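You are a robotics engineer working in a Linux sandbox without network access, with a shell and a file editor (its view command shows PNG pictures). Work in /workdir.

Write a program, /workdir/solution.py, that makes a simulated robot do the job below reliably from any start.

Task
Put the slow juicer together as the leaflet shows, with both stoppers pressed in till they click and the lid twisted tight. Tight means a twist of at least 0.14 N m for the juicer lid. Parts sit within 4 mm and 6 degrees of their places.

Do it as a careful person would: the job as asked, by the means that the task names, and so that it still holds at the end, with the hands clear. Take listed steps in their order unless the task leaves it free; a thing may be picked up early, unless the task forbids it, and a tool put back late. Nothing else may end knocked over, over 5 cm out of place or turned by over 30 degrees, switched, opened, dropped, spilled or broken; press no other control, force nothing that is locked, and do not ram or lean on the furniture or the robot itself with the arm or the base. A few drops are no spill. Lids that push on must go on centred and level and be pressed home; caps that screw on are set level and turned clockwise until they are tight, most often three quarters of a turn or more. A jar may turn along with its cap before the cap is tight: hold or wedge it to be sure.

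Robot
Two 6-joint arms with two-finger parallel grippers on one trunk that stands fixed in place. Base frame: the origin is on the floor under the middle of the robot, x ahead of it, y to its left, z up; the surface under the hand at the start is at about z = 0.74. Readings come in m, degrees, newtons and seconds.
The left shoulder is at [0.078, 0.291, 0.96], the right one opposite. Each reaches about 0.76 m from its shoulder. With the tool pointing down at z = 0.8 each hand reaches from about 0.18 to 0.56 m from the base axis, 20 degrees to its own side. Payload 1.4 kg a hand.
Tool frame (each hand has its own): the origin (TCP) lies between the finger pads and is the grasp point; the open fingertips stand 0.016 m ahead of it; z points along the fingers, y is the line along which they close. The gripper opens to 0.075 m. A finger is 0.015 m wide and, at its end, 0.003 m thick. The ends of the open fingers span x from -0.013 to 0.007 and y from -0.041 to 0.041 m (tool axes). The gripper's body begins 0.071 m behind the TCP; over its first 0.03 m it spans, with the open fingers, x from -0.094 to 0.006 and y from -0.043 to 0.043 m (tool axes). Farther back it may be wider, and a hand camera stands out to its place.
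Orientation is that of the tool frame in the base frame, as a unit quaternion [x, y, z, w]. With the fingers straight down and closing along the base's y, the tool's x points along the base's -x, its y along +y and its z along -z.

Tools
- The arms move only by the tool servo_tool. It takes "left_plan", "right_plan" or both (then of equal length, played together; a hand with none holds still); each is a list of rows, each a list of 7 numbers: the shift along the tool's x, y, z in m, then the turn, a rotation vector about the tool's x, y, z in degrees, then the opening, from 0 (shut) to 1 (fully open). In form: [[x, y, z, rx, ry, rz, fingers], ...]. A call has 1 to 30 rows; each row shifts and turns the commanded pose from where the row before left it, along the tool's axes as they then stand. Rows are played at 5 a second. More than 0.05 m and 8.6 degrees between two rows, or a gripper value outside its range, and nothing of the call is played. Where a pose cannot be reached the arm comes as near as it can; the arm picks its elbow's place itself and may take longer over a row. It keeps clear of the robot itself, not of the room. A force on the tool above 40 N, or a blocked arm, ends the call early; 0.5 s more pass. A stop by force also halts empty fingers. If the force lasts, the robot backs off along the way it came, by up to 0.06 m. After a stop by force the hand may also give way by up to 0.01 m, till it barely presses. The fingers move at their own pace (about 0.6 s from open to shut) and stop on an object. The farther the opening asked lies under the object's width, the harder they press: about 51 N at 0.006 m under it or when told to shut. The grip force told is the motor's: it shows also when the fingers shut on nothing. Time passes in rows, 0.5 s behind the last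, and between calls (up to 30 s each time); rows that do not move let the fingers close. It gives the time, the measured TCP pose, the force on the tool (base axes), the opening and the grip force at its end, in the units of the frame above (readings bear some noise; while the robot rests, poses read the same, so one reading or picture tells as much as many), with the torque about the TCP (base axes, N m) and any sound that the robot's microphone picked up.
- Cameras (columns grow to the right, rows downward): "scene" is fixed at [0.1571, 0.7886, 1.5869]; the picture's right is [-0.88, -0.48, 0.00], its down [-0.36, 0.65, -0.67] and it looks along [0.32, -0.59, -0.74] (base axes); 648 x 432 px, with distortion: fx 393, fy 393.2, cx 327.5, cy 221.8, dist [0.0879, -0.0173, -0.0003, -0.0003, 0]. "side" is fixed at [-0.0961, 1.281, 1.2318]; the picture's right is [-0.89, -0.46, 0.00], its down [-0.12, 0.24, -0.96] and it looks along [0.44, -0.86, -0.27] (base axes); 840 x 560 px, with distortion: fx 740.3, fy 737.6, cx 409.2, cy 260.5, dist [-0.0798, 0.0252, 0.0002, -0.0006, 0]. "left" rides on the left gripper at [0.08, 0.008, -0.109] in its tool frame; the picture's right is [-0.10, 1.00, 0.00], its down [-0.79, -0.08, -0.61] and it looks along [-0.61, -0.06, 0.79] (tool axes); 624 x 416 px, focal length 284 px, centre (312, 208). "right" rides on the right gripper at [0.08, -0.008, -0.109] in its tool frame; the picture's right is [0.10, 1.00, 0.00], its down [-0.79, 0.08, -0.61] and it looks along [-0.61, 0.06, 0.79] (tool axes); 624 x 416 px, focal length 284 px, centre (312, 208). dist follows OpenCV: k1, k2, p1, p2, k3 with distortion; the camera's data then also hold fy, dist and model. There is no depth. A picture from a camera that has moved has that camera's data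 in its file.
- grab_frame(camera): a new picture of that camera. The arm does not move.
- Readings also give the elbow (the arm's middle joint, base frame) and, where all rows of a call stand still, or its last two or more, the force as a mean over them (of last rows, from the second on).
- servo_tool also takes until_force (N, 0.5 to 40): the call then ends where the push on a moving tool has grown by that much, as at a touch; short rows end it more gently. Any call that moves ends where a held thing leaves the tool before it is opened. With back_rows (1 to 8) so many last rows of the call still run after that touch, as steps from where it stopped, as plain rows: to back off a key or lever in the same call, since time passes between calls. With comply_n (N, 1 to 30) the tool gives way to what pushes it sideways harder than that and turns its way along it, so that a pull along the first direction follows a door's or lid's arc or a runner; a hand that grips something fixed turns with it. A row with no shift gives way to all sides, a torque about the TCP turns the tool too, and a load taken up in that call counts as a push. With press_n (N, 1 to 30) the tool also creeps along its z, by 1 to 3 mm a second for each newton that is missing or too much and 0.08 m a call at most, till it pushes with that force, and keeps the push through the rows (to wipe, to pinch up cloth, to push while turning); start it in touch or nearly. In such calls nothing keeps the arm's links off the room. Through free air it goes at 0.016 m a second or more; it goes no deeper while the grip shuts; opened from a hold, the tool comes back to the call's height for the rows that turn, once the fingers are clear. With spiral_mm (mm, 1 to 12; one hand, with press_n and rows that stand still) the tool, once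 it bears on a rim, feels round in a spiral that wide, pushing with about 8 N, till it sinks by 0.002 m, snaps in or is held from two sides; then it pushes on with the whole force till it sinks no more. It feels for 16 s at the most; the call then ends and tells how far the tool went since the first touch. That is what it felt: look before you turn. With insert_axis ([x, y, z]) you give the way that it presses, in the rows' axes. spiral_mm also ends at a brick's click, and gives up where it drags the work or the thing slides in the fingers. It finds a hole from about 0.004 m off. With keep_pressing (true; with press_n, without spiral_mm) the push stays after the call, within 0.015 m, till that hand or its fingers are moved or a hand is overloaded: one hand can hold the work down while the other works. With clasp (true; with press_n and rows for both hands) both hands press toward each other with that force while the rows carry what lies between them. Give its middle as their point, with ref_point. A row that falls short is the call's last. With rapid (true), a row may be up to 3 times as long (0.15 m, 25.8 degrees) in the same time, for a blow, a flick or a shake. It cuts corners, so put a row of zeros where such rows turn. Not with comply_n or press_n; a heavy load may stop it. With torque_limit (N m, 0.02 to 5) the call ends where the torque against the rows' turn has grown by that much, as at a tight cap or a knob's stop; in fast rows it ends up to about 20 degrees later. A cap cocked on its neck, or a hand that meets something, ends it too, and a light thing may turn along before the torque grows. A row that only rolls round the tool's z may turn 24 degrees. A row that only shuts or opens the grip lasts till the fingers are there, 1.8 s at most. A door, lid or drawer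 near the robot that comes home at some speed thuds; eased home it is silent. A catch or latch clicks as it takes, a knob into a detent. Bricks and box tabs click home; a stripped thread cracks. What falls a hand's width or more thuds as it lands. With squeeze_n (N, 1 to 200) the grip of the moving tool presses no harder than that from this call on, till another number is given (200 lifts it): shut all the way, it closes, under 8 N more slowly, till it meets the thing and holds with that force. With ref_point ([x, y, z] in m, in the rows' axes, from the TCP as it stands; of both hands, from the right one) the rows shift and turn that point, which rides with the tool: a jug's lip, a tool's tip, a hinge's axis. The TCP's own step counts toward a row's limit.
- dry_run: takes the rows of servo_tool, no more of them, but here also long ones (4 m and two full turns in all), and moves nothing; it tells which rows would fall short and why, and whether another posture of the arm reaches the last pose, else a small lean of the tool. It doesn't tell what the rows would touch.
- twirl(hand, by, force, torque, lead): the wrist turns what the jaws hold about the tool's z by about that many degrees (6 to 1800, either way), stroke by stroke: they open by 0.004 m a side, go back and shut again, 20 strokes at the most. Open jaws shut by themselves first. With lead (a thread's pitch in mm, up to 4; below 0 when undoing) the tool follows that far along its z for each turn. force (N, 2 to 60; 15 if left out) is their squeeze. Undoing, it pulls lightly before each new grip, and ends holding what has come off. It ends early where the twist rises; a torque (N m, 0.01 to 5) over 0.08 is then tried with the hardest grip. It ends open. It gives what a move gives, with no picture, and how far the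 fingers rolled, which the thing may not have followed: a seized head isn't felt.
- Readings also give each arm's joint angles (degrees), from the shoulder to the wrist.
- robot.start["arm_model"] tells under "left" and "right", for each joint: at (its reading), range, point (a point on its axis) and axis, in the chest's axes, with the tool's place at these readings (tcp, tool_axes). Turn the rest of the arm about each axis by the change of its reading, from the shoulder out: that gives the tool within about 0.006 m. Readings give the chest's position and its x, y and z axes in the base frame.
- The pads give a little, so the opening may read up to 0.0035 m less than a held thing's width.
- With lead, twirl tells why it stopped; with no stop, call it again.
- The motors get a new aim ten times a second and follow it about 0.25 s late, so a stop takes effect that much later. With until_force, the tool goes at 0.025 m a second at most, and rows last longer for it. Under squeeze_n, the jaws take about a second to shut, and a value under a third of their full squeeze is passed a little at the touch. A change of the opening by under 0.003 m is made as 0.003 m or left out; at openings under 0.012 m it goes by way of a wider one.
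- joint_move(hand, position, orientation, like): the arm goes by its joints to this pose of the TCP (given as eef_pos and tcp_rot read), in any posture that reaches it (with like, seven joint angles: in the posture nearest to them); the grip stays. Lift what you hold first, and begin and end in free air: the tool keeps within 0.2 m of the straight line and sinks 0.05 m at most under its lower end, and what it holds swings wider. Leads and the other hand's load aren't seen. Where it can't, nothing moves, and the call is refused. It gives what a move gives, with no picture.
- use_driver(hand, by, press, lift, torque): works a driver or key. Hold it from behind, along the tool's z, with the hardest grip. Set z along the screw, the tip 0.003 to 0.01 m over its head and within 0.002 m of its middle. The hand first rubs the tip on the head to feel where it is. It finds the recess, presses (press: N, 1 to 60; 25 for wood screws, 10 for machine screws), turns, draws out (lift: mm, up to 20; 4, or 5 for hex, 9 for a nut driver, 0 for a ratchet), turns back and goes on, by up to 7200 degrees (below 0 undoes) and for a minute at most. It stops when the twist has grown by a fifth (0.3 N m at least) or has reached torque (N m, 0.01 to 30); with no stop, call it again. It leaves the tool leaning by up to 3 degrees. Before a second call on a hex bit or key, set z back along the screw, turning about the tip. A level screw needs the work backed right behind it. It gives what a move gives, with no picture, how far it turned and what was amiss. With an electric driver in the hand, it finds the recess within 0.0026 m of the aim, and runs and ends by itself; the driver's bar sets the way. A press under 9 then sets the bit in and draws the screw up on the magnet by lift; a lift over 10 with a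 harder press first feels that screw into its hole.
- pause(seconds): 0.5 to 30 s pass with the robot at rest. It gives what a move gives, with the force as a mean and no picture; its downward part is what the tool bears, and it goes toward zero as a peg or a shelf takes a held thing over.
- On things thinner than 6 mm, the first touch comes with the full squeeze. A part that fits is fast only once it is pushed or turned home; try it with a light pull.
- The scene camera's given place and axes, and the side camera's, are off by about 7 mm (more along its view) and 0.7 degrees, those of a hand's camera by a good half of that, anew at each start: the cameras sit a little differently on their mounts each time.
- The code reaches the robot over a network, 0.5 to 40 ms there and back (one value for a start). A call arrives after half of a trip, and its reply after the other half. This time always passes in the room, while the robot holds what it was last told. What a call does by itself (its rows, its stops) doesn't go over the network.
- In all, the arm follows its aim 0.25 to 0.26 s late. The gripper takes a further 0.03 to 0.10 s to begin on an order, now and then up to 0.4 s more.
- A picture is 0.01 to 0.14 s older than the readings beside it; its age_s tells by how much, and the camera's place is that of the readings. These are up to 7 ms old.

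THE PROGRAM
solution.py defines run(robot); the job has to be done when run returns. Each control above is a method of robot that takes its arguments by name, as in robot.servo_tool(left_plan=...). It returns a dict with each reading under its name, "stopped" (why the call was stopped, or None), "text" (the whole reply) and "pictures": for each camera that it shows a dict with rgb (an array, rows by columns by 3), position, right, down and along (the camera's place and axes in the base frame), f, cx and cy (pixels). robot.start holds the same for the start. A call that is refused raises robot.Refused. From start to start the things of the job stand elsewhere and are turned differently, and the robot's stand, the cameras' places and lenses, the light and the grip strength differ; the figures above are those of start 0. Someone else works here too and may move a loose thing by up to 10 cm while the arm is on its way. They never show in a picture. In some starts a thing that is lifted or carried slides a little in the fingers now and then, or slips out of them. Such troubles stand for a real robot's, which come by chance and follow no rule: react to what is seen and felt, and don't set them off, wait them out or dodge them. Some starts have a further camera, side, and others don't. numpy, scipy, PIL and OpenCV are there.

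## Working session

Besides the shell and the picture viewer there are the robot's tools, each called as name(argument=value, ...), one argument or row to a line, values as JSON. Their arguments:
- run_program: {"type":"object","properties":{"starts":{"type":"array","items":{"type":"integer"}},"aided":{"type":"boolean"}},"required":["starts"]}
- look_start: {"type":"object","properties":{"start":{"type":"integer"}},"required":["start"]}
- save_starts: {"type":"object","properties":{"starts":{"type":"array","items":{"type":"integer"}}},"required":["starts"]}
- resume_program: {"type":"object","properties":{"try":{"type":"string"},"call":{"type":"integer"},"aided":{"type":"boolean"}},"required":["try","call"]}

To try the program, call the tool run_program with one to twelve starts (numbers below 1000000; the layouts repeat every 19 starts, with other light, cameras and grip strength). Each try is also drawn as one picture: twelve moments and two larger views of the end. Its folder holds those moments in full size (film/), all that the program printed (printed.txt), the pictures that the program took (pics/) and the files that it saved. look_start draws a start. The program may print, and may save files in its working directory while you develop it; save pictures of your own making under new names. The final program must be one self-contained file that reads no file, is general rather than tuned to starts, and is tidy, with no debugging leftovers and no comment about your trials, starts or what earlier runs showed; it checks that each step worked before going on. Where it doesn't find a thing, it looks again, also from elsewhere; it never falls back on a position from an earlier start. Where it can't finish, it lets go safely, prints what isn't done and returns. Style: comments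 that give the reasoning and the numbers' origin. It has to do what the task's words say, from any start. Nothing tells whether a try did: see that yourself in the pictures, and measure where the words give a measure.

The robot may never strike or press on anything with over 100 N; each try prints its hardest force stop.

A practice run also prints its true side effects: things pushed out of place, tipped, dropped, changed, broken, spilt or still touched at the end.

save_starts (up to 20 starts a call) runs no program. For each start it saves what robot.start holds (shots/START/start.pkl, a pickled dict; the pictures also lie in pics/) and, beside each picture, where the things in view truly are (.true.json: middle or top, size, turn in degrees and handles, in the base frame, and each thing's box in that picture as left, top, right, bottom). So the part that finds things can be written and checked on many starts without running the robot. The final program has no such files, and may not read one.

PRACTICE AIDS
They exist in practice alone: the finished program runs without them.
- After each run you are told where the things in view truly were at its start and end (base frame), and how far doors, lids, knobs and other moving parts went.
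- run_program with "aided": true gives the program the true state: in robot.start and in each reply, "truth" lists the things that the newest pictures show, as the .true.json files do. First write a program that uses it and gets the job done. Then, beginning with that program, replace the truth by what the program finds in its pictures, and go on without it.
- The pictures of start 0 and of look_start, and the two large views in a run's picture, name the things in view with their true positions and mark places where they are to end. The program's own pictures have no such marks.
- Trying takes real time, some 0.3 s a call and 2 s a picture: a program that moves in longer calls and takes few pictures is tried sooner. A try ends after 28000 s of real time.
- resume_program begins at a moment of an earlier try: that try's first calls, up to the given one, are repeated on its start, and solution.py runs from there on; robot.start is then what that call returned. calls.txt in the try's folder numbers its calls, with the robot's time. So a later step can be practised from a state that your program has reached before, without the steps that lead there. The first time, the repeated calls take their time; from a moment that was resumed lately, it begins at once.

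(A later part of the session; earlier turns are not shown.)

View /workdir/tmp/a.png

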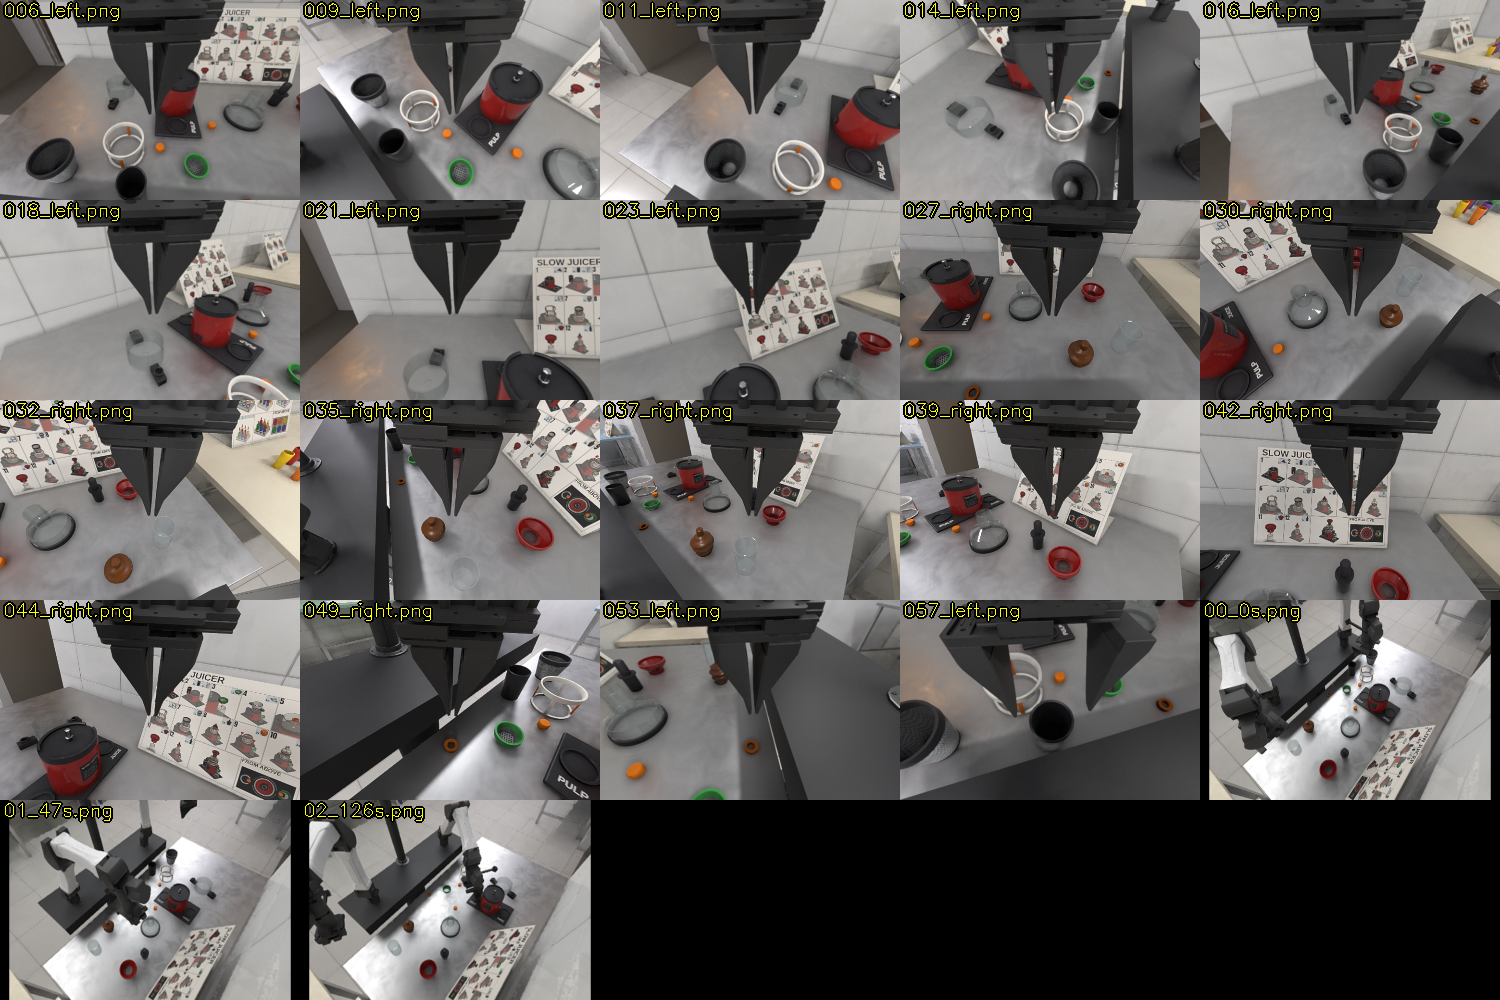

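```bash
cd /workdir && ls && wc -l src/* && cat src/i_job.py
```

```text
dev
pics
runs
shots
solution.py
src
start0
tmp
truthlib.py
   117 src/a_math.py
   264 src/b_shapes.py
   159 src/c_arm.py
   220 src/d_vision.py
   202 src/e_world.py
   204 src/e_xfind.py
   241 src/f_hand.py
   226 src/g_plan.py
   158 src/h_look.py
   262 src/i_job.py
   114 src/j_base.py
   113 src/k_run.py
  2280 total

# ---------------------------------------------------------------------------
# Taking, carrying and leaving a part.
# ---------------------------------------------------------------------------

# How far a part may shift as the fingers shut or open, and between two looks on its seat.
IN_HAND, SEATED = spread(1.5, 1.5, 1.5, 1.5), spread(1, 1, 1, 1)


def confirm(hand, part):
    """Updates a standing part's pose from the hand's camera, which may also show that it has gone."""
    fit = hand.look(part)
    if fit.support > 15 and not fit.good and fit.quality < 0.38:  # any edges at all: a bare place gives up to 0.31
        raise Lost(f"the {part.name} isn't where it was")


def confirm_turn(hand, cage):
    """From afar the cage's thin bars hardly show, and its rings fit at any turn. So all turns are tried from near."""
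    before, view = cage.pose(), cage.world.view(hand.name)
    find(cage, [view], [(0, before @ turn(Z, yaw * DEG)) for yaw in range(-80, 81, 20)], SURE)
    cage.known = True
    if abs(yaw_of(inv(before) @ cage.pose())) > 10 * DEG:
        raise Trouble("the cage has been turned")


def inspect(hand, part):
    """Finds how a part has come to rest, from other sides if the hand's first picture shows too little of it."""
    world, others = part.world, look_round(part, part.pose(), 0.14, 3)
    fits = (world.study(view, part) for view in chain([world.view(hand.name)], others))
    wanted = 3 if part.name == "juice cup" else 1  # one picture leaves the clear cup's range in doubt by 4 mm
    if not list(islice((fit for fit in fits if fit.good and fit.support > 20), wanted)):
        raise Lost(f"the {part.name} isn't where it was put")


def confirm_held(hand, part):
    """Updates a held part's pose. It may have slid a good way, or out of the fingers."""
    if hand.gap < 1.2 * MM:  # the thinnest wall reads 2.5 mm
        raise Dropped(f"the {part.name} isn't in the fingers")
    if not hand.look(part).good:
        hand.world.fit_part(hand.world.view(hand.name), part, 7)


def approach(part, carry, spare):
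    """Brings the open hand to where it is to grip."""
    hand = carry.hand
    if not np.isfinite(carry.cost):
        raise NoWay(f"no hand can take the {part.name} to its place")
    go_to(hand.other, *PARKED)
    hand.opening = opening_for(carry.grip, spare)
    hand.travel(hand.joints_for(backed_off(carry.grasp(part), 50 * MM))[0])
    # Someone may move the part up to the last moment, so there is a look before each move and before the grip.
    confirm(hand, part)
    check_table(hand)
    if part.name == "cage":
        confirm_turn(hand, part)
    for distances in (24,), (9, 0):
        for distance in distances:
            hand.steer(backed_off(carry.grasp(part), distance * MM))
        confirm(hand, part)
    if hand.line_up(carry.grasp(part), 1.5 * MM) > 4 * MM:
        raise Trouble(f"the {hand.name} hand doesn't get to the {part.name}")


def shut_on(part, carry, squeeze):
    hand, opening = carry.hand, carry.hand.opening
    with suppress(Trouble):  # stopped or not, the gap tells whether the part is held
        hand.fingers(0, squeeze_n=squeeze)
        if hand.gap > carry.grip.width + 3 * MM:  # a light squeeze can't drag the fingertips over the table
            hand.slide(raised(carry.grasp(part), 1.5 * MM))
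    if hand.gap < 1.2 * MM or not -4 * MM < hand.gap - carry.grip.width < 5 * MM:  # the pads give by up to 3.5 mm
        hand.fingers(opening)
        raise Lost(f"the fingers have missed the {part.name}")


def take(part, carry):
    hand = carry.hand
    approach(part, carry, spare_for(part))
    shut_on(part, carry, part.step.squeeze)
    part.put(part.pose(), IN_HAND, hand)
    hand.load = part


def descend(part, carry, rest):
    """Lowers the held part to that height over its goal. False if it is held up sooner.

    The force reading is mostly friction, so a touch is told by the tool staying behind. In steps of 6 mm the
    soft arm then presses with some 10 N."""
    start, end = carry.height(part), rest - 1.5 * MM
    for height in np.linspace(start, end, int(np.ceil(abs(start - end) / (6 * MM))) + 1)[1:]:
        carry.hand.slide(carry.tool(part, height))
        if carry.height(part) > height + 4 * MM:
            carry.hand.wiggle()
            if carry.height(part) > height + 4 * MM:
                break
    confirm_held(carry.hand, part)
    return carry.height(part) < rest + 2.5 * MM and lean_of(inv(carry.goal(part)) @ part.pose()) < 8 * DEG


# Where a part is tried if it is held up on a rim, in mm ahead of and beside where its seat is seen.
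# The fits leave up to 2 mm across the camera's view and twice that along it.
TRIES = [(0, 0)] + sorted(((0.9 * i, 1.8 * j) for i in range(-6, 7) for j in (-1, 0, 1) if (i + j) % 2 == 0),
                          key=lambda place: np.hypot(place[0] / 2, place[1]))[:15]


def bring(part, carry):
    """Lifts the held part, carries it to its goal and lowers it there; on its seat, also pushes or turns it home."""
    hand, step = carry.hand, part.step
    over, entry, rest = np.array([step.over, step.entry, step.rest] if carry.spot is None else [20, 3, 0]) * MM
    hand.back_off(lift_for(part), raised)
    confirm_held(hand, part)
    hand.travel(hand.joints_for(carry.tool(part, over + 15 * MM))[0])
    confirm_held(hand, part)
    check_table(hand)
    hand.steer(carry.tool(part, entry + 11 * MM))
    pushes = 0
    for ahead, beside in np.array(TRIES) * MM:
        x, y = hand.pose()[:2, Y]
        attempt = carry._replace(aside=(ahead * y + beside * x, beside * y - ahead * x))
        hand.steer(attempt.tool(part, entry + 7 * MM))
        confirm_held(hand, part)
        if hand.line_up(attempt.tool(part, entry + 3 * MM), 1 * MM, level=True) > 5 * MM:
            break  # something holds the hand off
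        if not descend(part, attempt, rest):
            entry = min(entry, carry.height(part))
            part.world.shake()
        elif carry.spot is not None or finish(part, carry):
            return
        else:
            pushes += 1
        hand.back_off(6 * MM, raised)
        if pushes == 3:  # then the grip is more likely at fault than the place
            break
    raise Trouble(f"the {part.name} doesn't go down")


def let_go(part, carry):
    hand, pose = carry.hand, part.pose()
    hand.relax()
    hand.fingers(opening_for(carry.grip, 5 * MM))
    hand.load = None
    if carry.spot is None:
        part.world.shake()
        lean = max(1.5, 1 * MM / part.shape.ball()[1] / DEG)  # on a small part, a millimetre is several degrees
        part.put(pose, spread(1.5, 2.5, lean, 1.5), part.world.parts[part.step.support], SEATED)
    elif lean_of(carry.spot) > 20 * DEG:
        part.put(pose, 3 * LYING, play=LYING)
    else:
        part.put(shift(*pose[:2, 3], TABLE) @ turn(Z, yaw_of(pose)), spread(2, 0.15, 0.15, 2), play=STANDING)


# ---------------------------------------------------------------------------
# The parts that need more than setting down.
# ---------------------------------------------------------------------------

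def push_seal_home(part, carry):
    """The seal is tight all the way down the shaft. Pushed off its middle it cocks, so it stays in the grip."""
    hand = carry.hand
    hand.fingers(0, squeeze_n=30)
    if hand.gap < 22 * MM:  # it is squashed flat unless it is on the shaft
        hand.fingers(0, squeeze_n=part.step.squeeze)
        return False
    for force in 6, 10, 14, 20, 26, 32:
        hand.slide(carry.tool(part, max(carry.height(part) - 8 * MM, 0)), pace=4 * MM, push=(0, 0, -force))
        if hand.force[Z] > 25:  # the most that a push fit takes
            break
    hand.fingers(0, squeeze_n=12)  # now it can swivel between the pads, and the push lays it flat on the bowl's floor
    return True


def click_stopper(part, carry):
    """Pushed straight down, a spout tips the bowl from 11 N on. So the push leans toward the bowl's foot, and
    the sideways share comes first, as it has to take up the bowl's play."""
    world, hand = part.world, carry.hand
    clicks, inward = world.clicks, unit((world.parts["bowl"].pose() - seat_of(part))[:3, 3] * [1, 1, 0])
    for across, down in (8, 4), (10, 11), (11, 16), (13, 21), (16, 26), (19, 32):
        hand.slide(carry.tool(part, 0), pace=3 * MM, push=across * inward - [0, 0, down])
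        part.done = world.clicks > clicks
        if part.done or norm(hand.force) > 30:
            break
    return part.done


def strokes(part, carry, stride, push, count):
    """Turns the held part clockwise under a light push and yields at each stride; regrips where the arm ends."""
    hand = carry.hand
    grasp = inv(shift(*part.pose()[:3, 3])) @ hand.pose()
    part.put(part.pose(), IN_HAND, part.world.parts[part.step.support])

    def tool(angle):
        return shift(*part.pose()[:3, 3]) @ turn(Z, -angle) @ grasp

    def farthest(angle, way):
        """The angle up to which the hand can turn that way, with some room left for new estimates."""
        angles = angle + way * np.arange(2, 41) * 5 * DEG
        q, room = hand.joints_for(tool(angles))
        free = (room > 3 * DEG) & (hand.clearance(q, opening_for(carry.grip, 5 * MM)) > 1 * MM)
        return np.r_[angle, angles][np.cumprod(free).sum()]

    first = 0
    for _ in range(count):
        last = farthest(first, 1)
        angles = np.linspace(first, last, int(np.ceil((last - first) / stride)) + 1)
        for angle, advance in zip(angles, np.diff(angles, prepend=first)):
            hand.slide(tool(angle), push=(0, 0, -push))
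            part.turned += advance
            yield
        hand.relax()
        hand.fingers(opening_for(carry.grip, 5 * MM))
        first = farthest(last, -1)
        hand.play(hand.aim_for(tool(last + (first - last) * share)) for share in eased((last - first) / (5 * DEG)))
        hand.look(part)
        hand.line_up(tool(first), 1.5 * MM)
        hand.fingers(0, squeeze_n=part.step.squeeze)


def key_auger(part, carry):
    """The auger's socket is a hexagon: it drops onto the shaft once in 60 degrees."""
    hand, top = carry.hand, carry.hand.pose()[Z, 3]
    grasp = part.pose()[:3, 3] - hand.pose()[:3, 3]
    for _ in strokes(part, carry, 7 * DEG, 6, 4):
        if hand.pose()[Z, 3] < top - 4 * MM:
            part.put(raised(part.pose(), hand.pose()[Z, 3] + grasp[Z] - part.pose()[Z, 3]), IN_HAND, hand)
            carry = carry._replace(yaw=yaw_of(inv(seat_of(part)) @ part.pose()))
            descend(part, carry, 0)
            hand.slide(carry.tool(part, 0), push=(0, 0, -10))
            return True
    raise Trouble("the auger doesn't drop onto the shaft")


def tighten_lid(part, carry):
    """The thread runs at under 0.1 N m for half a turn and then ends hard.

    Beyond that the fingers slip on the chute and tip the bowl, hence the short strides and the stop at once."""
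    hand, binding = carry.hand, 0
    for _ in strokes(part, carry, 8 * DEG, 3, 10):
        twist = hand.torque + np.cross(hand.pose()[:3, 3] - part.pose()[:3, 3], hand.force)
        # The 0.14 N m asked for, and the joints' friction of up to 0.15 N m that the reading may include.
        hard = twist[Z] > 0.38
        if hard and part.turned > 135 * DEG:
            part.done = True
            return True
        binding = binding + 1 if hard else 0
        if binding == 3:
            raise Trouble("the lid binds before the end of its thread")
    raise Trouble("the lid doesn't get tight")


FINISH = {"seal": push_seal_home, "auger": key_auger, "pulp stopper": click_stopper, "juice stopper": click_stopper,
          "lid": tighten_lid}
FELT = ("pulp stopper", "juice stopper", "lid")  # a picture can't tell that these are home


def finish(part, carry):
    """Pushes or turns a part home if it needs that. False if it doesn't go in here."""
    if part.name in FINISH:
        if not FINISH[part.name](part, carry):
            return False
        # Under such a load the arm bends by up to a centimetre, which its readings don't show.
        height = 0 if part.done else max(offset_of(part)[Z], 0)
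        part.put(raised(seat_of(part), height), IN_HAND, carry.hand)
    return True
```

```bash
cd /workdir && cat src/g_plan.py && cat src/k_run.py
```

```text
# ---------------------------------------------------------------------------
# Choosing hand and grip. The arms are short for this table, so most grips have to be tilted.
# ---------------------------------------------------------------------------

TILTS = np.arange(-30, 86, 5) * DEG
HEADINGS = np.arange(0, 360, 10) * DEG
PAD, PAD_RADIUS = np.array([-2, 0, 9]) * MM, 7.5 * MM  # the largest circle on a fingertip, in tool axes
Grip = namedtuple("Grip", "tool width cost")  # the tool's pose in the part's axes, at heading 0


def has_fallen(part):
    return lean_of(part.pose()) > 20 * DEG


def grips_for(part, tilts=TILTS):
    holds = part.step.holds if part.step else RING_HOLDS
    if has_fallen(part):
        holds = holds + FALLEN_HOLDS.get(part.name, [])
    # After a failure, grips between the grid's angles and dearer ones get their chance.
    grips, random = [], np.random.default_rng(part.failures)
    twist, tip = random.uniform(-1, 1, 2) * [5 * DEG, 2.5 * DEG] * (part.failures > 0)
    for rank, (width, lowest, wall, past) in enumerate(np.array(holds) * MM):
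        for offset in sorted({-wall, wall}):
            for tilt in tilts + tip:
                height = lowest + PAD_RADIUS * (abs(np.cos(tilt)) + abs(np.sin(tilt)))
                if abs(tilt) > 90 * DEG:  # the part's top may be on the table
                    height = min(height, part.shape.height - 11 * MM)
                tool = turn(Z, twist) @ tool_at(past, offset, height, 0, tilt) @ shift(*-PAD)
                # At about 25 degrees the camera has a good view of both the part and what lies below it.
                cost = rank + ((tilt - 25 * DEG) / (40 * DEG)) ** 2
                grips.append(Grip(tool, width, cost + random.uniform(0, min(1.5 * part.failures, 4))))
    return grips


def opening_for(grip, spare):
    return min(grip.width + 2 * spare, FULL_GAP)


def stance_costs(hand, part, pose, grips, rise, spare, any_yaw=False):
    """Cost of taking or leaving the part at this pose, for each grip and heading; infinite where it can't be.

    The hand has to fit there open by spare a side, to back off, and to rise with the part. It had better have
    room to spare, a straight wrist and a camera that sees the part."""
    if part is hand.world.parts["seal"] and pose[Z, 3] > TABLE + 0.1:
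        pose = raised(pose, 6 * MM)  # on the last bit down into the bowl, the fingers may brush its rim
    itself = [] if any_yaw else [(part.shape, pose)]
    costs = np.full((len(grips), len(HEADINGS)), np.inf)
    tools = pose @ turn(Z, HEADINGS) @ np.array([grip.tool for grip in grips])[:, None]
    widths = np.array([grip.width for grip in grips])
    for grip in {grip.width: grip for grip in grips}.values():
        g, h = np.nonzero((widths == grip.width)[:, None] & (hand.joints_for(tools)[1] > 0))
        room, gap = np.full(len(g), np.inf), np.full(len(g), np.inf)
        moves = [(backed_off, distance * MM) for distance in (0, 12, 28, 50)]
        moves += [(raised, height) for height in np.linspace(rise, 0, int(rise / 0.03) + 1, endpoint=False)]
        for move, distance in moves:
            if not len(g):
                break
            q, joint_room = hand.joints_for(move(tools[g, h], distance))
            if move is raised:
                free = hand.clearance(q, grip.width, skip=[part], later=True)
            else:
                free = hand.clearance(q, opening_for(grip, spare), skip=[part], extra=itself, later=True)
            room, gap = np.minimum(room, joint_room), np.minimum(gap, free)
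            keep = (room > 0) & (gap > 1 * MM)
            g, h, room, gap = g[keep], h[keep], room[keep], gap[keep]
        swivel = hand.joints_for(tools[g, h])[0][:, 4:] - [np.pi / 2, 0]
        middle = apply(pose, apply(grip.tool, PAD) * [0, 0, 1])
        blind = hand.world.hidden(middle, (tools[g, h] @ hand.mount)[:, :3, 3], part)
        costs[g, h] = 3 * np.exp(-room / (4 * DEG)) + 6 * np.exp(-gap / (2.5 * MM))
        costs[g, h] += 0.3 * (swivel ** 2).sum(1) + 3 * blind
    return costs


def seat_of(part):
    """The part's final pose. Only base and bowl have a yaw that counts."""
    support = part.world.parts[part.step.support]
    seat = support.pose() @ shift(part.step.x * MM, 0, part.step.z * MM)
    if part.name == "sieve" and support.done:  # it has more play than its cup, and can take up half of that one's
        seat = shift(*-offset_of(support)[:2] / 2) @ seat
    return seat


def offset_of(part):
    """Where the part's foot is from its seat, in the room's axes."""
    return part.pose()[:3, 3] - seat_of(part)[:3, 3]


def lift_for(part):
    """How far the part has to go straight up to be free."""
    offset = offset_of(part)
    return max(0.04, (part.step.over + 15) * MM - offset[Z]) if norm(offset[:2]) < 0.02 else 0.04


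def spare_for(part):
    """How far the open fingers stay off a part that they are to take; less where there is little room."""
    return 5 * MM if norm(offset_of(part)[:2]) < 0.02 else 9 * MM


def stuck(part):
    """Whether the part is centred on its seat and may be partly pushed or screwed on."""
    offset = offset_of(part)
    return (lean_of(part.pose()) < STICKING.get(part.name, 0) * DEG and norm(offset[:2]) < 4 * MM
            and offset[Z] < (part.step.rest + 4) * MM)


def free_spots(part, count):
    """Places on the table where the part has room, those first that both hands reach well."""
    world, spots = part.world, []
    taken = [footprint(apply(pose, shape.skin)) for shape, pose in world.things(part)] + world.reserved
    for x in np.arange(0.22, 0.66, 0.02):
        for y in np.arange(-0.56, 0.57, 0.02):
            room = min(-cv2.pointPolygonTest(outline, (x, y), True) for outline in taken) - part.shape.radius
            if room > 12 * MM and cv2.pointPolygonTest(world.table, (x, y), True) > 0.5 * part.shape.radius:
                awkward = sorted(abs(norm(hand.shoulder[:2] - (x, y)) - 0.4) for hand in world.arms)
                spots.append((awkward[0] + 0.5 * awkward[1] - 2 * min(room, 0.06), x, y))
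    chosen = []
    for _, *spot in sorted(spots):
        if len(chosen) < count and all(norm(np.subtract(spot, other)) > 0.05 for other in chosen):
            chosen.append(spot)
    return [shift(*spot, TABLE) @ turn(Z, yaw_of(seat_of(part))) for spot in chosen]


class Carry(namedtuple("Carry", "cost hand grip heading yaw spot aside", defaults=[(0, 0)])):
    """Taking a part at a heading in its own axes, and leaving it turned by yaw on a spot, or else on its seat."""

    def grasp(self, part):
        return part.pose() @ turn(Z, self.heading) @ self.grip.tool

    def goal(self, part):
        return shift(*self.aside) @ (seat_of(part) if self.spot is None else self.spot) @ turn(Z, self.yaw)

    def height(self, part):
        return part.pose()[Z, 3] - self.goal(part)[Z, 3]

    def tool(self, part, height):
        """The tool's pose that puts the part, as it now lies in the hand, this far over the goal."""
        return raised(self.goal(part), height) @ inv(part.pose()) @ self.hand.pose()


def carries(part, grips, takes, leaves, spot=None):
    """The cheapest carry for each yaw, given each hand's stance costs at the two ends."""
    best, own = [], np.array([[grip.cost] for grip in grips])
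    for k, yaw in enumerate(HEADINGS):
        total = own + np.array(takes) + np.roll(leaves, -k, -1)
        a, g, h = np.unravel_index(total.argmin(), total.shape)
        best.append(Carry(total[a, g, h], part.world.arms[a], grips[g], HEADINGS[h], yaw, spot))
    return best


def cheapest(options):
    if not options:
        raise NoWay("there is no room")
    return min(options, key=lambda option: option.cost)


def seat_costs(part, grips):
    rise = (part.step.over + 15) * MM
    return np.array([stance_costs(hand, part, seat_of(part), grips, rise, 5 * MM) for hand in part.world.arms])


def plan_carry(part):
    """The carry to the seat or, if there is no good one, to a spot from which there is."""
    grips, hands, stride = grips_for(part), part.world.arms, part.step.period // 10
    seat = seat_costs(part, grips)
    here = [stance_costs(hand, part, part.pose(), grips, lift_for(part), spare_for(part)) for hand in hands]
    if part.name in TWISTED:  # the more headings a grip has on the seat, the fewer strokes it takes
        seat += 20 / np.maximum(np.isfinite(seat).sum(-1, keepdims=True) - 1, 0.1)
    # A part that is taken as it lies is less well known in the hand, so it had better be stood on the table first.
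    best = cheapest(carries(part, grips, here, seat + 20 * has_fallen(part))[::stride])
    own = np.array([[grip.cost] for grip in grips])
    second_carry = 3  # what one more carry is worth, in the units of the stance costs
    if stuck(part) or np.isfinite(best.cost) and best.cost < (own + here).min() + (own + seat).min() + second_carry:
        return best
    for spot in free_spots(part, 10):
        there = [stance_costs(hand, part, spot, grips, 0.04, 9 * MM, any_yaw=True) for hand in hands]
        onward = np.array([carry.cost for carry in carries(part, grips, there, seat)])
        for k, carry in enumerate(carries(part, grips, here, there, spot)):
            best = cheapest([best, carry._replace(cost=carry.cost + np.roll(onward, k)[::stride].min() + second_carry)])
    return plan_tumble(part) if has_fallen(part) and np.isinf(best.cost) else best


def plan_tumble(part):
    """For a fallen part that the usual tilts can't set up: a carry that can, or that lays it so that one can."""
    grips, options = grips_for(part, np.arange(-175, 180, 10) * DEG), []

    def costs(pose):
        return np.array([stance_costs(hand, part, pose, grips, 0.04, 9 * MM) for hand in part.world.arms])

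    here = costs(part.pose())
    for count, upright in enumerate(free_spots(part, 8) if np.isfinite(here).any() else ()):
        if count > 1 and np.isfinite(cheapest(options).cost):
            break
        standing = costs(upright)
        options += carries(part, grips, here, standing, upright)
        setting_up = np.array([[grip.cost] for grip in grips]) + standing.min(-1, keepdims=True)
        for stance, angle in product(sorted(part.shape.falls, key=lean_of)[:3], HEADINGS[::6]):
            spot = upright @ turn(Z, angle) @ stance
            there = costs(spot)
            carry = cheapest(carries(part, grips, here, there, spot)[::1 if len(part.shape.yaws) == 1 else 18])
            # From upside down it may take a second such carry.
            again = 30 if lean_of(stance) < lean_of(part.pose()) - 20 * DEG else np.inf
            options.append(carry._replace(cost=carry.cost + min((there + setting_up).min(), again) + 20))
    return cheapest(options)


def plan_aside(part):
    """The carry to any free spot."""
    grips, hands = grips_for(part), part.world.arms
    here = [stance_costs(hand, part, part.pose(), grips, 0.04, 9 * MM) for hand in hands]
    options = []
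    for spot in free_spots(part, 4):
        there = [stance_costs(hand, part, spot, grips, 0.04, 9 * MM, any_yaw=True) for hand in hands]
        options += carries(part, grips, here, there, spot)
    return cheapest(options)


def plan_way_out(part, carry, origin):
    """The carry that leaves a held part on the table, with the grip as it is."""
    grip = carry.grip._replace(tool=inv(part.pose()) @ carry.hand.pose())
    spots = free_spots(part, 10) + [origin] * bool(abs(origin[Z, 3] - TABLE) < 2 * MM and lean_of(origin) < 2 * DEG)
    costs = np.array([stance_costs(carry.hand, part, spot, [grip], 0.04, 5 * MM)[0] for spot in spots])
    if not np.isfinite(costs).any():
        raise NoWay(f"there is no place to put the {part.name} down")
    s, h = np.unravel_index(costs.argmin(), costs.shape)
    return carry._replace(spot=spots[s], yaw=HEADINGS[h])

# ---------------------------------------------------------------------------
# The job.
# ---------------------------------------------------------------------------

def seated(part):
    """The task allows 4 mm and 6 degrees; the rest is for what the pictures may be off."""
    pose = inv(seat_of(part)) @ part.pose()
    twist = abs(wrap(yaw_of(pose), part.step.period * DEG)) * (part.step.period >= 180)
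    # The auger comes to lie right on the seal, so a seal that isn't quite down is worth another push or two.
    proud = part.name == "seal" and pose[Z, 3] > (1.2 + 0.5 * part.failures) * MM
    return norm(pose[:3, 3]) < 3.5 * MM and max(lean_of(pose), twist) < 5 * DEG and not proud


def judge(part):
    """Notes whether a part that has just been seen is in its place. From then on it goes along with its support."""
    if part.name not in FELT and seated(part):
        part.done = True
        if part.parent is None:
            part.put(part.pose(), SEATED, part.world.parts[part.step.support])


def move(part, carry):
    """One carry, to the seat or to another place on the table."""
    origin = part.pose()
    take(part, carry)
    try:
        if stuck(part):
            finish(part, carry._replace(yaw=yaw_of(inv(seat_of(part)) @ part.pose())))
        else:
            bring(part, carry)
    except Lost:
        raise
    except Trouble:
        part.failures += 1
        if part.parent is carry.hand and not stuck(part):
            carry = plan_way_out(part, carry, origin)
            bring(part, carry)
    let_go(part, carry)
    carry.hand.back_off(50 * MM)
    if part.failures > 1 and carry.spot is not None:  # it may not stand the way it seems to
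        relocate(part)
    elif not part.done:
        inspect(carry.hand, part)
        judge(part)
        part.failures += carry.spot is None and not part.done


def release(hand, lower):
    """Gets rid of the load after all else has failed; if it is still held, only once it rests on something."""
    part = hand.load
    with suppress(Trouble):
        if lower:
            height = apply(part.pose(), part.shape.skin)[:, Z].min() - TABLE
            descend(part, Carry(0, hand, None, 0, 0, raised(part.pose(), -height)), 0)
    part.put(part.pose(), IN_HAND)
    hand.load = None
    hand.fingers(min(hand.gap + 10 * MM, FULL_GAP))


def make_room(part):
    """Moves the nearest loose part aside, if it is so near that it may be in the fingers' way."""
    skin = apply(part.pose(), part.shape.skin)
    gaps = {other: other.shape.distance(apply(inv(other.pose()), skin)).min() for other in part.world.known_parts()
            if other.step and other.parent is None and other is not part}
    if min(gaps.values(), default=1) < 0.04:
        with suppress(Trouble):
            persist(min(gaps, key=gaps.get), plan_aside, 2)


def persist(part, plan, tries=12):
    """Carries a part by that plan till it is in its place, or aside. Mishaps that may repeat count as failures."""
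    for _ in range(tries):
        before = part.pose()
        try:
            move(part, plan(part))
            if plan is plan_aside:
                return
        except Trouble as trouble:
            holders = [hand for hand in part.world.arms if hand.load]
            for hand in holders:
                release(hand, not isinstance(trouble, Lost))
            if holders or isinstance(trouble, Lost) and not spotted(part):
                relocate(part)
            elif not isinstance(trouble, Lost):
                with suppress(Trouble):
                    moved_parts(part.world)
            part.failures += not holders and norm((part.pose() - before)[:3, 3]) < 0.01
            judge(part)
            if isinstance(trouble, NoWay) and plan is not plan_aside and part.failures > 1:
                make_room(part)
        if part.done:
            return
    raise Trouble(f"the {part.name} doesn't get into its place")


def plan_first(part):
    """As long as the base is bare it can be drawn nearer, also when someone has just moved it away."""
    bring_within_reach(part.world)
    return plan_carry(part)


def run(robot):
    world = World(robot)
    try:
        survey(world)
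        for number, name in enumerate(STEPS):
            persist(world.parts[name], plan_carry if number else plan_first)
    except Trouble as trouble:
        print(f"Giving up, as {trouble}. Not done:", ", ".join(name for name in STEPS if not world.parts[name].done))
    for hand in world.arms:
        with suppress(Trouble):
            go_to(hand, *PARKED)
```

```bash
cd /workdir && cat src/f_hand.py && grep -n "STICKING\|TWISTED" src/*.py && sed -n '/^Step/,/^TWISTED/p' src/b_shapes.py
```

```text
# ---------------------------------------------------------------------------
# Moving an arm without touching anything.
# ---------------------------------------------------------------------------

def rows_for(a, b, pace, turn_pace):
    """How many rows long the way between two poses is, at these paces."""
    step = step_between(a, b)
    return np.maximum(norm(step[..., :3], axis=-1) / pace, norm(step[..., 3:], axis=-1) / turn_pace)


def eased(length):
    """Shares of a way that is so many full rows long; it starts and ends gently, or the soft joints swing."""
    count = int(length) + 3
    speed = np.minimum(np.minimum(np.arange(count), np.arange(count)[::-1]) + 0.7, 2.5)
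    return np.cumsum(speed) / speed.sum()


def raised(pose, height):
    return shift(z=height) @ pose


def backed_off(tool, distance):
    """The empty hand comes and goes halfway between upright and along its fingers."""
    away = unit([0, 0, 1] - tool[..., :3, Z]) * distance
    return shift(*np.moveaxis(away, -1, 0)) @ tool


def well_within(q):
    """On the way the joints trail their aim by some degrees, and an aim beyond a joint's end halts the move."""
    return np.clip(q, JOINT_LOW + 5 * DEG, JOINT_HIGH - 5 * DEG)


PARKED = (0.22, 0.5, 1.02, 30, 15)  # out of the other arm's way and of the room cameras' sight lines


class Hand(Arm):
    TRAVEL_ROOM = 15 * MM  # kept on the way: the tool sags by a centimetre while it moves

    @property
    def other(self):
        return next(arm for arm in self.world.arms if arm is not self)

    def clearance(self, q, gap, skip=(), load=None, extra=(), later=False):
        """For each row of joint readings, the least distance to anything, up to 3 cm.

        The load is a shape with its pose in tool axes; extra are more shapes with their poses.
        Later, the other arm will be parked."""
        frames, hand = self.true_links(q), hand_balls(round(gap, 3))
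        if load:
            rim = apply(load[1], load[0].skin)
            hand = np.vstack([hand, np.c_[rim, np.zeros(len(rim))]])
        links, link_radii = self.link_balls(frames)
        outer = LINK_BALLS[:, 0] >= 2
        places = np.concatenate([apply(frames[-1], hand[:, :3]), links[:, outer]], 1)
        radii = np.r_[hand[:, 3], link_radii[outer] + 0.015]  # the motors' edges stand out of the links' balls
        guarded = np.r_[hand[:, X] < 0.01, link_radii[outer] > 0]
        # The fingertips have to go down to the table for flat parts, so they get 3 mm of credit there.
        # While a part's place is unknown, all that is lower than the tallest loose part counts as taken.
        floor = TABLE + 0.11 * any(not self.world.parts[name].known for name in STEPS)
        least = np.minimum((places[..., Z] - radii - floor + 3 * MM * (radii == 0)).min(1), 0.03)
        low, high = (places - radii[:, None]).min(1) - 0.03, (places + radii[:, None]).max(1) + 0.03
        for shape, pose in self.world.things(self.load, *skip) + list(extra):
            corners = apply(pose, shape.corners)
            start, end = corners.min(0), corners.max(0)
            near = np.flatnonzero(np.all((low < end) & (high > start), 1))
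            reach = radii[:, None] + 0.03
            i, j = np.nonzero(np.all((places[near] + reach > start) & (places[near] - reach < end), 2))
            gaps = shape.distance(apply(inv(pose), places[near[i], j])) - radii[j] - shape.margin * guarded[j]
            np.minimum.at(least, near[i], gaps)
        # The other arm and this arm's own first links, against the larger balls and a tenth of the small ones.
        coarse = (radii > 0) | (np.arange(len(radii)) % 10 == 0)
        there, sizes = self.other.balls(self.other.posture(*PARKED) if later else self.other.q)
        gaps = cdist(places[:, coarse].reshape(-1, 3), there) - sizes - 0.02
        least = np.minimum(least, (gaps.min(1).reshape(len(q), -1) - radii[coarse]).min(1))
        coarse[len(hand):] = False
        coarse &= np.r_[abs(hand[:, X] + TOOL[0, 3]) > 0.04, np.zeros(outer.sum(), bool)]
        inner = LINK_BALLS[:, 0] <= 2
        gaps = norm(places[:, coarse, None] - links[:, None, inner], axis=3) - link_radii[inner]
        return np.minimum(least, (gaps.min(2) - radii[coarse]).min(1))

    def posture(self, x, y, z, heading, tilt):
        """Joint readings for a pose given in m and degrees for the left hand, or for its mirror image."""
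        return self.joints_for(tool_at(x, y * self.side, z, heading * DEG * self.side, tilt * DEG))[0]

    def carried(self):
        return self.load and (self.load.shape, inv(self.pose()) @ self.load.pose())

    def length(self, a, b):
        """About how far the hand goes between two postures; the factors are the joints' levers in m."""
        return norm((a - b) * [0.55, 0.55, 0.45, 0.25, 0.2, 0.16], axis=-1)

    def route(self, goal):
        """Postures to go through to the goal: the shortest free way among more and more random ones."""
        random, ends, load = np.random.default_rng(0), np.array([self.q, goal]), self.carried()
        gap, tools, nodes = max(self.gap, self.opening), self.true_links(ends)[-1], ends
        room = np.minimum(self.TRAVEL_ROOM, self.clearance(ends, gap, load=load) - 1.5 * MM)

        @lru_cache(None)
        def free(i, j):
            q = np.linspace(nodes[i], nodes[j], int(self.length(nodes[i], nodes[j]) / 0.012) + 5)
            # Near an end that is itself close to something, the room asked for grows gradually.
            needed = np.minimum((room + 0.12 * self.length(q[:, None], ends)).min(1), self.TRAVEL_ROOM)
            return np.all(self.clearance(q, gap, load=load) >= needed)

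        # Mostly the way leads up and toward the shoulder. At the end of the reach it may have to go sideways.
        for count, up, across in (0, 0, 0), (40, 0.08, 0.04), (120, 0.05, 0.06), (240, 0.06, 0.07):
            if count:
                vias = between(*tools, random.choice([0, 0, 0.25, 0.5, 0.75, 1, 1], count))
                offsets = random.normal([0, 0, up], [across, across, 0.7 * up], (count, 3))
                vias[:, :3, 3] += offsets * random.uniform(0.4, 2, (count, 1))
                vias[:, :2, 3] += (self.shoulder[:2] - vias[:, :2, 3]) * random.uniform(0, 3 * up, (count, 1))
                q = well_within(self.joints_for(vias)[0])
                nodes = np.vstack([nodes, q[self.clearance(q, gap, load=load) > self.TRAVEL_ROOM]])
            cost = self.length(nodes[:, None], nodes) + 0.05  # a link that is blocked gets cost 0
            # Links are tried only as a way needs them. In a hard case those at the two ends are all tried first.
            links = [(i, j) for i in (0, 1) for j in range(2, len(nodes)) if count > 40]
            for _ in range(60 + 2 * count):
                for i, j in links:
                    cost[i, j] = cost[j, i] = cost[i, j] * free(i, j)
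                total, previous = dijkstra(cost, indices=1, return_predecessors=True)
                if np.isinf(total[0]):
                    break
                way = [0]
                while way[-1] != 1:
                    way.append(previous[way[-1]])
                links = [sorted(link) for link in zip(way, way[1:])]
                if all(free(*link) for link in links):
                    return nodes[way[1:]]
        raise NoWay(f"the {self.name} hand finds no free way")

    def play(self, aims, **options):
        """Sends the rows that lead through these poses, given as the readings show them."""
        way, robot = [self.aim], self.world.robot
        for aim in aims:
            count = int(rows_for(way[-1], aim, 0.049, 8.5 * DEG)) + 1  # a row may be 0.05 m and 8.6 degrees long
            way += list(between(way[-1], aim, np.arange(1, count + 1) / count))
        for part in np.array_split(way[1:], -(-(len(way) - 1) // 30)):
            steps = step_between(np.array([self.aim, *part[:-1]]), part) / [1, 1, 1, DEG, DEG, DEG]
            rows = [[*step, self.opening / FULL_GAP] for step in steps.tolist()]
            try:
                reply = robot.servo_tool(**{self.name + "_plan": rows}, **options)
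            except robot.Refused as refusal:
                raise Trouble(str(refusal)) from refusal
            self.aim = part[-1]
            for arm in self.world.arms:
                arm.read(reply)
            self.world.clicks += "snap" in str(reply.get("heard"))
            if reply["stopped"] or any("out of reach" in key for key in reply):
                self.aim = self.reading
                if "left the tool" in str(reply["stopped"]):
                    raise Dropped("a part has slipped out of the fingers")
                if reply["stopped"]:
                    raise Trouble(reply["stopped"])
                return

    def get_clear(self):
        """A hand that is hemmed in backs off or rises, if that takes it no nearer to anything."""
        for move in backed_off, raised:
            tools = np.array([move(self.pose(), distance) for distance in np.linspace(0, 50 * MM, 6)])
            room = self.clearance(self.joints_for(tools)[0], max(self.gap, self.opening), load=self.carried())
            if room[0] < min(self.TRAVEL_ROOM / 2, room.min() + 1 * MM, room[-1] - 1 * MM):
                self.back_off(50 * MM, move)

    def travel(self, goal, tries=3):
        """Goes by a free way to these joint readings."""
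        self.get_clear()
        q, aims = self.q, []
        for via in self.route(goal):
            # The empty hand goes nearly as fast as the rows allow, a load at three quarters of that.
            tools = self.links(np.linspace(q, via, 21))[-1]
            length = 20 * rows_for(tools[:-1], tools[1:], 0.046, 8 * DEG).max() / (0.75 if self.load else 1)
            aims += list(self.links(q + np.outer(np.r_[eased(length), 1], via - q))[-1])
            q = via
        self.play(aims)
        if self.length(self.q, goal) > 0.05:
            if tries == 1:
                raise Trouble(f"the {self.name} hand is held up on its way")
            self.play([self.links(well_within(self.q))[-1]])
            self.travel(goal, tries - 1)
        # Rows are relative, so the aim is only reckoned. At rest in free air the reading tells about where it is.
        self.aim, self.trim = between(self.aim, self.reading, 0.3), np.zeros(3)

    def aim_for(self, tool, push=(0, 0, 0)):
        """The aim at which the tool has this true pose while its fingertips push with that force."""
        q, room = self.joints_for(tool)
        if np.min(room) < -5 * DEG:  # less than that is made up by the margins, or missed by a few millimetres
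            raise NoWay(f"the {self.name} hand can't reach that far")
        q = np.clip(q, JOINT_LOW - 2 * DEG, JOINT_HIGH + 2 * DEG)
        tips = apply(self.links(q + 1e-6 * np.eye(7, 6, -1))[-1], PAD)
        return self.links(q + (tips[1:] - tips[0]) / 1e-6 @ push / STIFFNESS)[-1]

    def glide(self, aim, pace=20 * MM):
        goal = shift(*self.trim) @ aim
        self.play(between(self.aim, goal, eased(rows_for(self.aim, goal, pace, 5 * DEG))))

    def slide(self, tool, pace=20 * MM, push=(0, 0, 0)):
        """Goes straight to a true tool pose."""
        self.glide(self.aim_for(tool, push), pace)

    def steer(self, tool):
        """A slide through free air. Friction leaves the joints short of their aim; the next slide makes up for it."""
        self.slide(tool)
        missing = self.aim_for(tool)[:3, 3] - self.reading[:3, 3]
        self.trim = np.clip(self.trim + 0.6 * np.clip(missing, -4 * MM, 4 * MM), -10 * MM, 10 * MM)
        return missing

    def line_up(self, tool, within, level=False):
        """Steers to a pose, if need be a few times. Returns by how much it is missed, with level only sideways."""
        for _ in range(3):
            missed = norm(self.steer(tool)[:3 - level])
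            if missed < within:
                break
        return missed

    def relax(self):
        """Takes off what push is left. A stop by force does the same."""
        with suppress(Trouble):
            self.glide(self.reading)

    def wiggle(self):
        """Two small circles. A chamfer can't centre a part against the joints' friction, unless these move.

        They go opposite ways, or they would roll the loose cage round in the bowl."""
        angles, radii = abs(np.arange(-8, 10)) * -45 * DEG, np.r_[2, [4] * 14, 2, 0, 0] * MM
        self.play(shift(radii * np.cos(angles), radii * np.sin(angles)) @ self.aim)

    def back_off(self, distance, move=backed_off):
        """Backs off, or rises, by that much or as far as the joints allow."""
        tools = np.array([move(self.pose(), share * distance) for share in np.linspace(0, 1, 12)])
        reached = np.cumprod(self.joints_for(tools)[1] > -4 * DEG).sum()
        if reached > 1 and distance > 0:
            self.slide(tools[reached - 1])

    def fingers(self, opening, **options):
        self.opening = opening
        self.play([self.aim], **options)

    def look(self, watched=None):
        return self.world.study(self.world.view(self.name), watched)

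src/b_shapes.py:262:TWISTED = ("auger", "lid")
src/b_shapes.py:264:STICKING = {"seal": 20, "lid": 6}
src/g_plan.py:103:    return (lean_of(part.pose()) < STICKING.get(part.name, 0) * DEG and norm(offset[:2]) < 4 * MM
src/g_plan.py:167:    if part.name in TWISTED:  # the more headings a grip has on the seat, the fewer strokes it takes
Step = namedtuple("Step", "support x z over entry rest period squeeze holds")
STEPS = {
    "pulp cup": Step("base", -98.6, 12, 4, 4, 0, 10, 20, CUP_HOLDS),
    "juice cup": Step("base", 98.6, 12, 4, 4, 0, 10, 20, CUP_HOLDS),
    "sieve": Step("juice cup", 0, 71.2, 14, 2, 0, 10, 20, SIEVE_HOLDS),
    "bowl": Step("base", 0, 125, 32, 32, 0, 360, 40, BOWL_HOLDS),
    "seal": Step("base", 0, 129, 55, 29, 23, 10, 3, SEAL_HOLDS),  # more squeeze would press it oval
    "cage": Step("bowl", 0, 4, 55, 55, 0, 180, 30, [Hold(4, 56.5, wall=47.3)]),
    "screen": Step("bowl", 0, 4, 66, 29, 0, 10, 30, [Hold(3.7, 69.5, wall=41.1)]),  # the fingers open over the cage
    "auger": Step("base", 0, 137, 70, 21, 15, 10, 40, [Hold(17.6, 71)]),
    "pulp stopper": Step("bowl", -79.9, 21.3, 6.3, 6.3, 2, 10, 40, STOPPER_HOLDS),
    "juice stopper": Step("bowl", 79.9, 21.3, 6.3, 6.3, 2, 10, 40, STOPPER_HOLDS),
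    "lid": Step("bowl", 0, 50, 50, 20, 4, 10, 30, [Hold(42.4, 78)]),
    "hopper": Step("lid", 0, 90, 15, 15, 0, 10, 30, [Hold(3.7, 34.5, wall=40.4)]),
    "pusher": Step("hopper", 0, -34, 78, 49, 0, 10, 30, [Hold(23.6, 76)]),
}
# A part that has fallen over may also be taken by its body or its foot.
FALLEN_HOLDS = {"auger": [Hold(55, 32)], "pusher": [Hold(33.2, 25)], "hopper": [Hold(50, 1)],
                "cage": [Hold(5, -5, wall=46.9)],
                **dict.fromkeys(("pulp cup", "juice cup"), [Hold(54, 40), Hold(52, 16)])}
TWISTED = ("auger", "lid")
```

```bash
cd /workdir && grep -n "seal" runs/062_start199/trace.txt | head -80; ls runs/062_start199; ls dev
```

```text
63:== 226 seal right tilt30 cost4.9 
77:  moved 271 seal False
78:== 271 seal left tilt28 costinf 
79:  !! 271 take NoWay no hand can take the seal to its place
80:== 273 seal left tilt31 costinf 
81:  !! 273 take NoWay no hand can take the seal to its place
82:== 275 seal left tilt31 costinf 
83:  !! 275 take NoWay no hand can take the seal to its place
84:== 277 seal left tilt30 costinf 
85:  !! 277 take NoWay no hand can take the seal to its place
86:== 279 seal left tilt28 costinf 
87:  !! 279 take NoWay no hand can take the seal to its place
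88:== 281 seal left tilt31 costinf 
89:  !! 281 take NoWay no hand can take the seal to its place
90:== 283 seal left tilt28 costinf 
91:  !! 283 take NoWay no hand can take the seal to its place
92:== 285 seal left tilt28 costinf 
93:  !! 285 take NoWay no hand can take the seal to its place
94:== 287 seal left tilt31 costinf 
95:  !! 287 take NoWay no hand can take the seal to its place
96:== 289 seal left tilt31 costinf 
97:  !! 289 take NoWay no hand can take the seal to its place
98:== 291 seal left tilt30 costinf 
99:  !! 291 take NoWay no hand can take the seal to its place
100:  !! 293 persist Trouble the seal doesn't get into its place
calls.txt
film
film.png
log.pkl
pics
printed.txt
solution.py
trace.txt
aid.py
build.py
cal1.py
cal2.py
cal3.py
cal4.py
cal5.py
cal6.py
calls.py
ed.py
endcheck.py
exp1.py
exp10.py
exp11.py
exp12.py
exp13.py
exp14.py
exp15.py
exp2.py
exp3.py
exp4.py
exp5.py
exp6.py
exp7.py
exp8.py
exp9.py
kin.py
pics.py
rec.py
replay.py
run6.py
run7.py
run8.py
shapes0.py
t1.py
t10.py
t11.py
t12.py
t13.py
t14.py
t15.py
t16.py
t17.py
t18.py
t19.py
t2.py
t20.py
t21.py
t22.py
t23.py
t24.py
t25.py
t26.py
t27.py
t28.py
t29.py
t3.py
t30.py
t31.py
t32.py
t33.py
t34.py
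t35.py
t36.py
t37.py
t38.py
t39.py
t4.py
t40.py
t41.py
t42.py
t43.py
t44.py
t45.py
t46.py
t47.py
t48.py
t49.py
t5.py
t50.py
t51.py
t52.py
t53.py
t54.py
t55.py
t56.py
t57.py
t58.py
t59.py
t6.py
t60.py
t61.py
t62.py
t63.py
t64.py
t65.py
t66.py
t67.py
t68.py
t69.py
t7.py
t70.py
t8.py
t9.py
trace.py
upics.py
view.py
vis0.py
```

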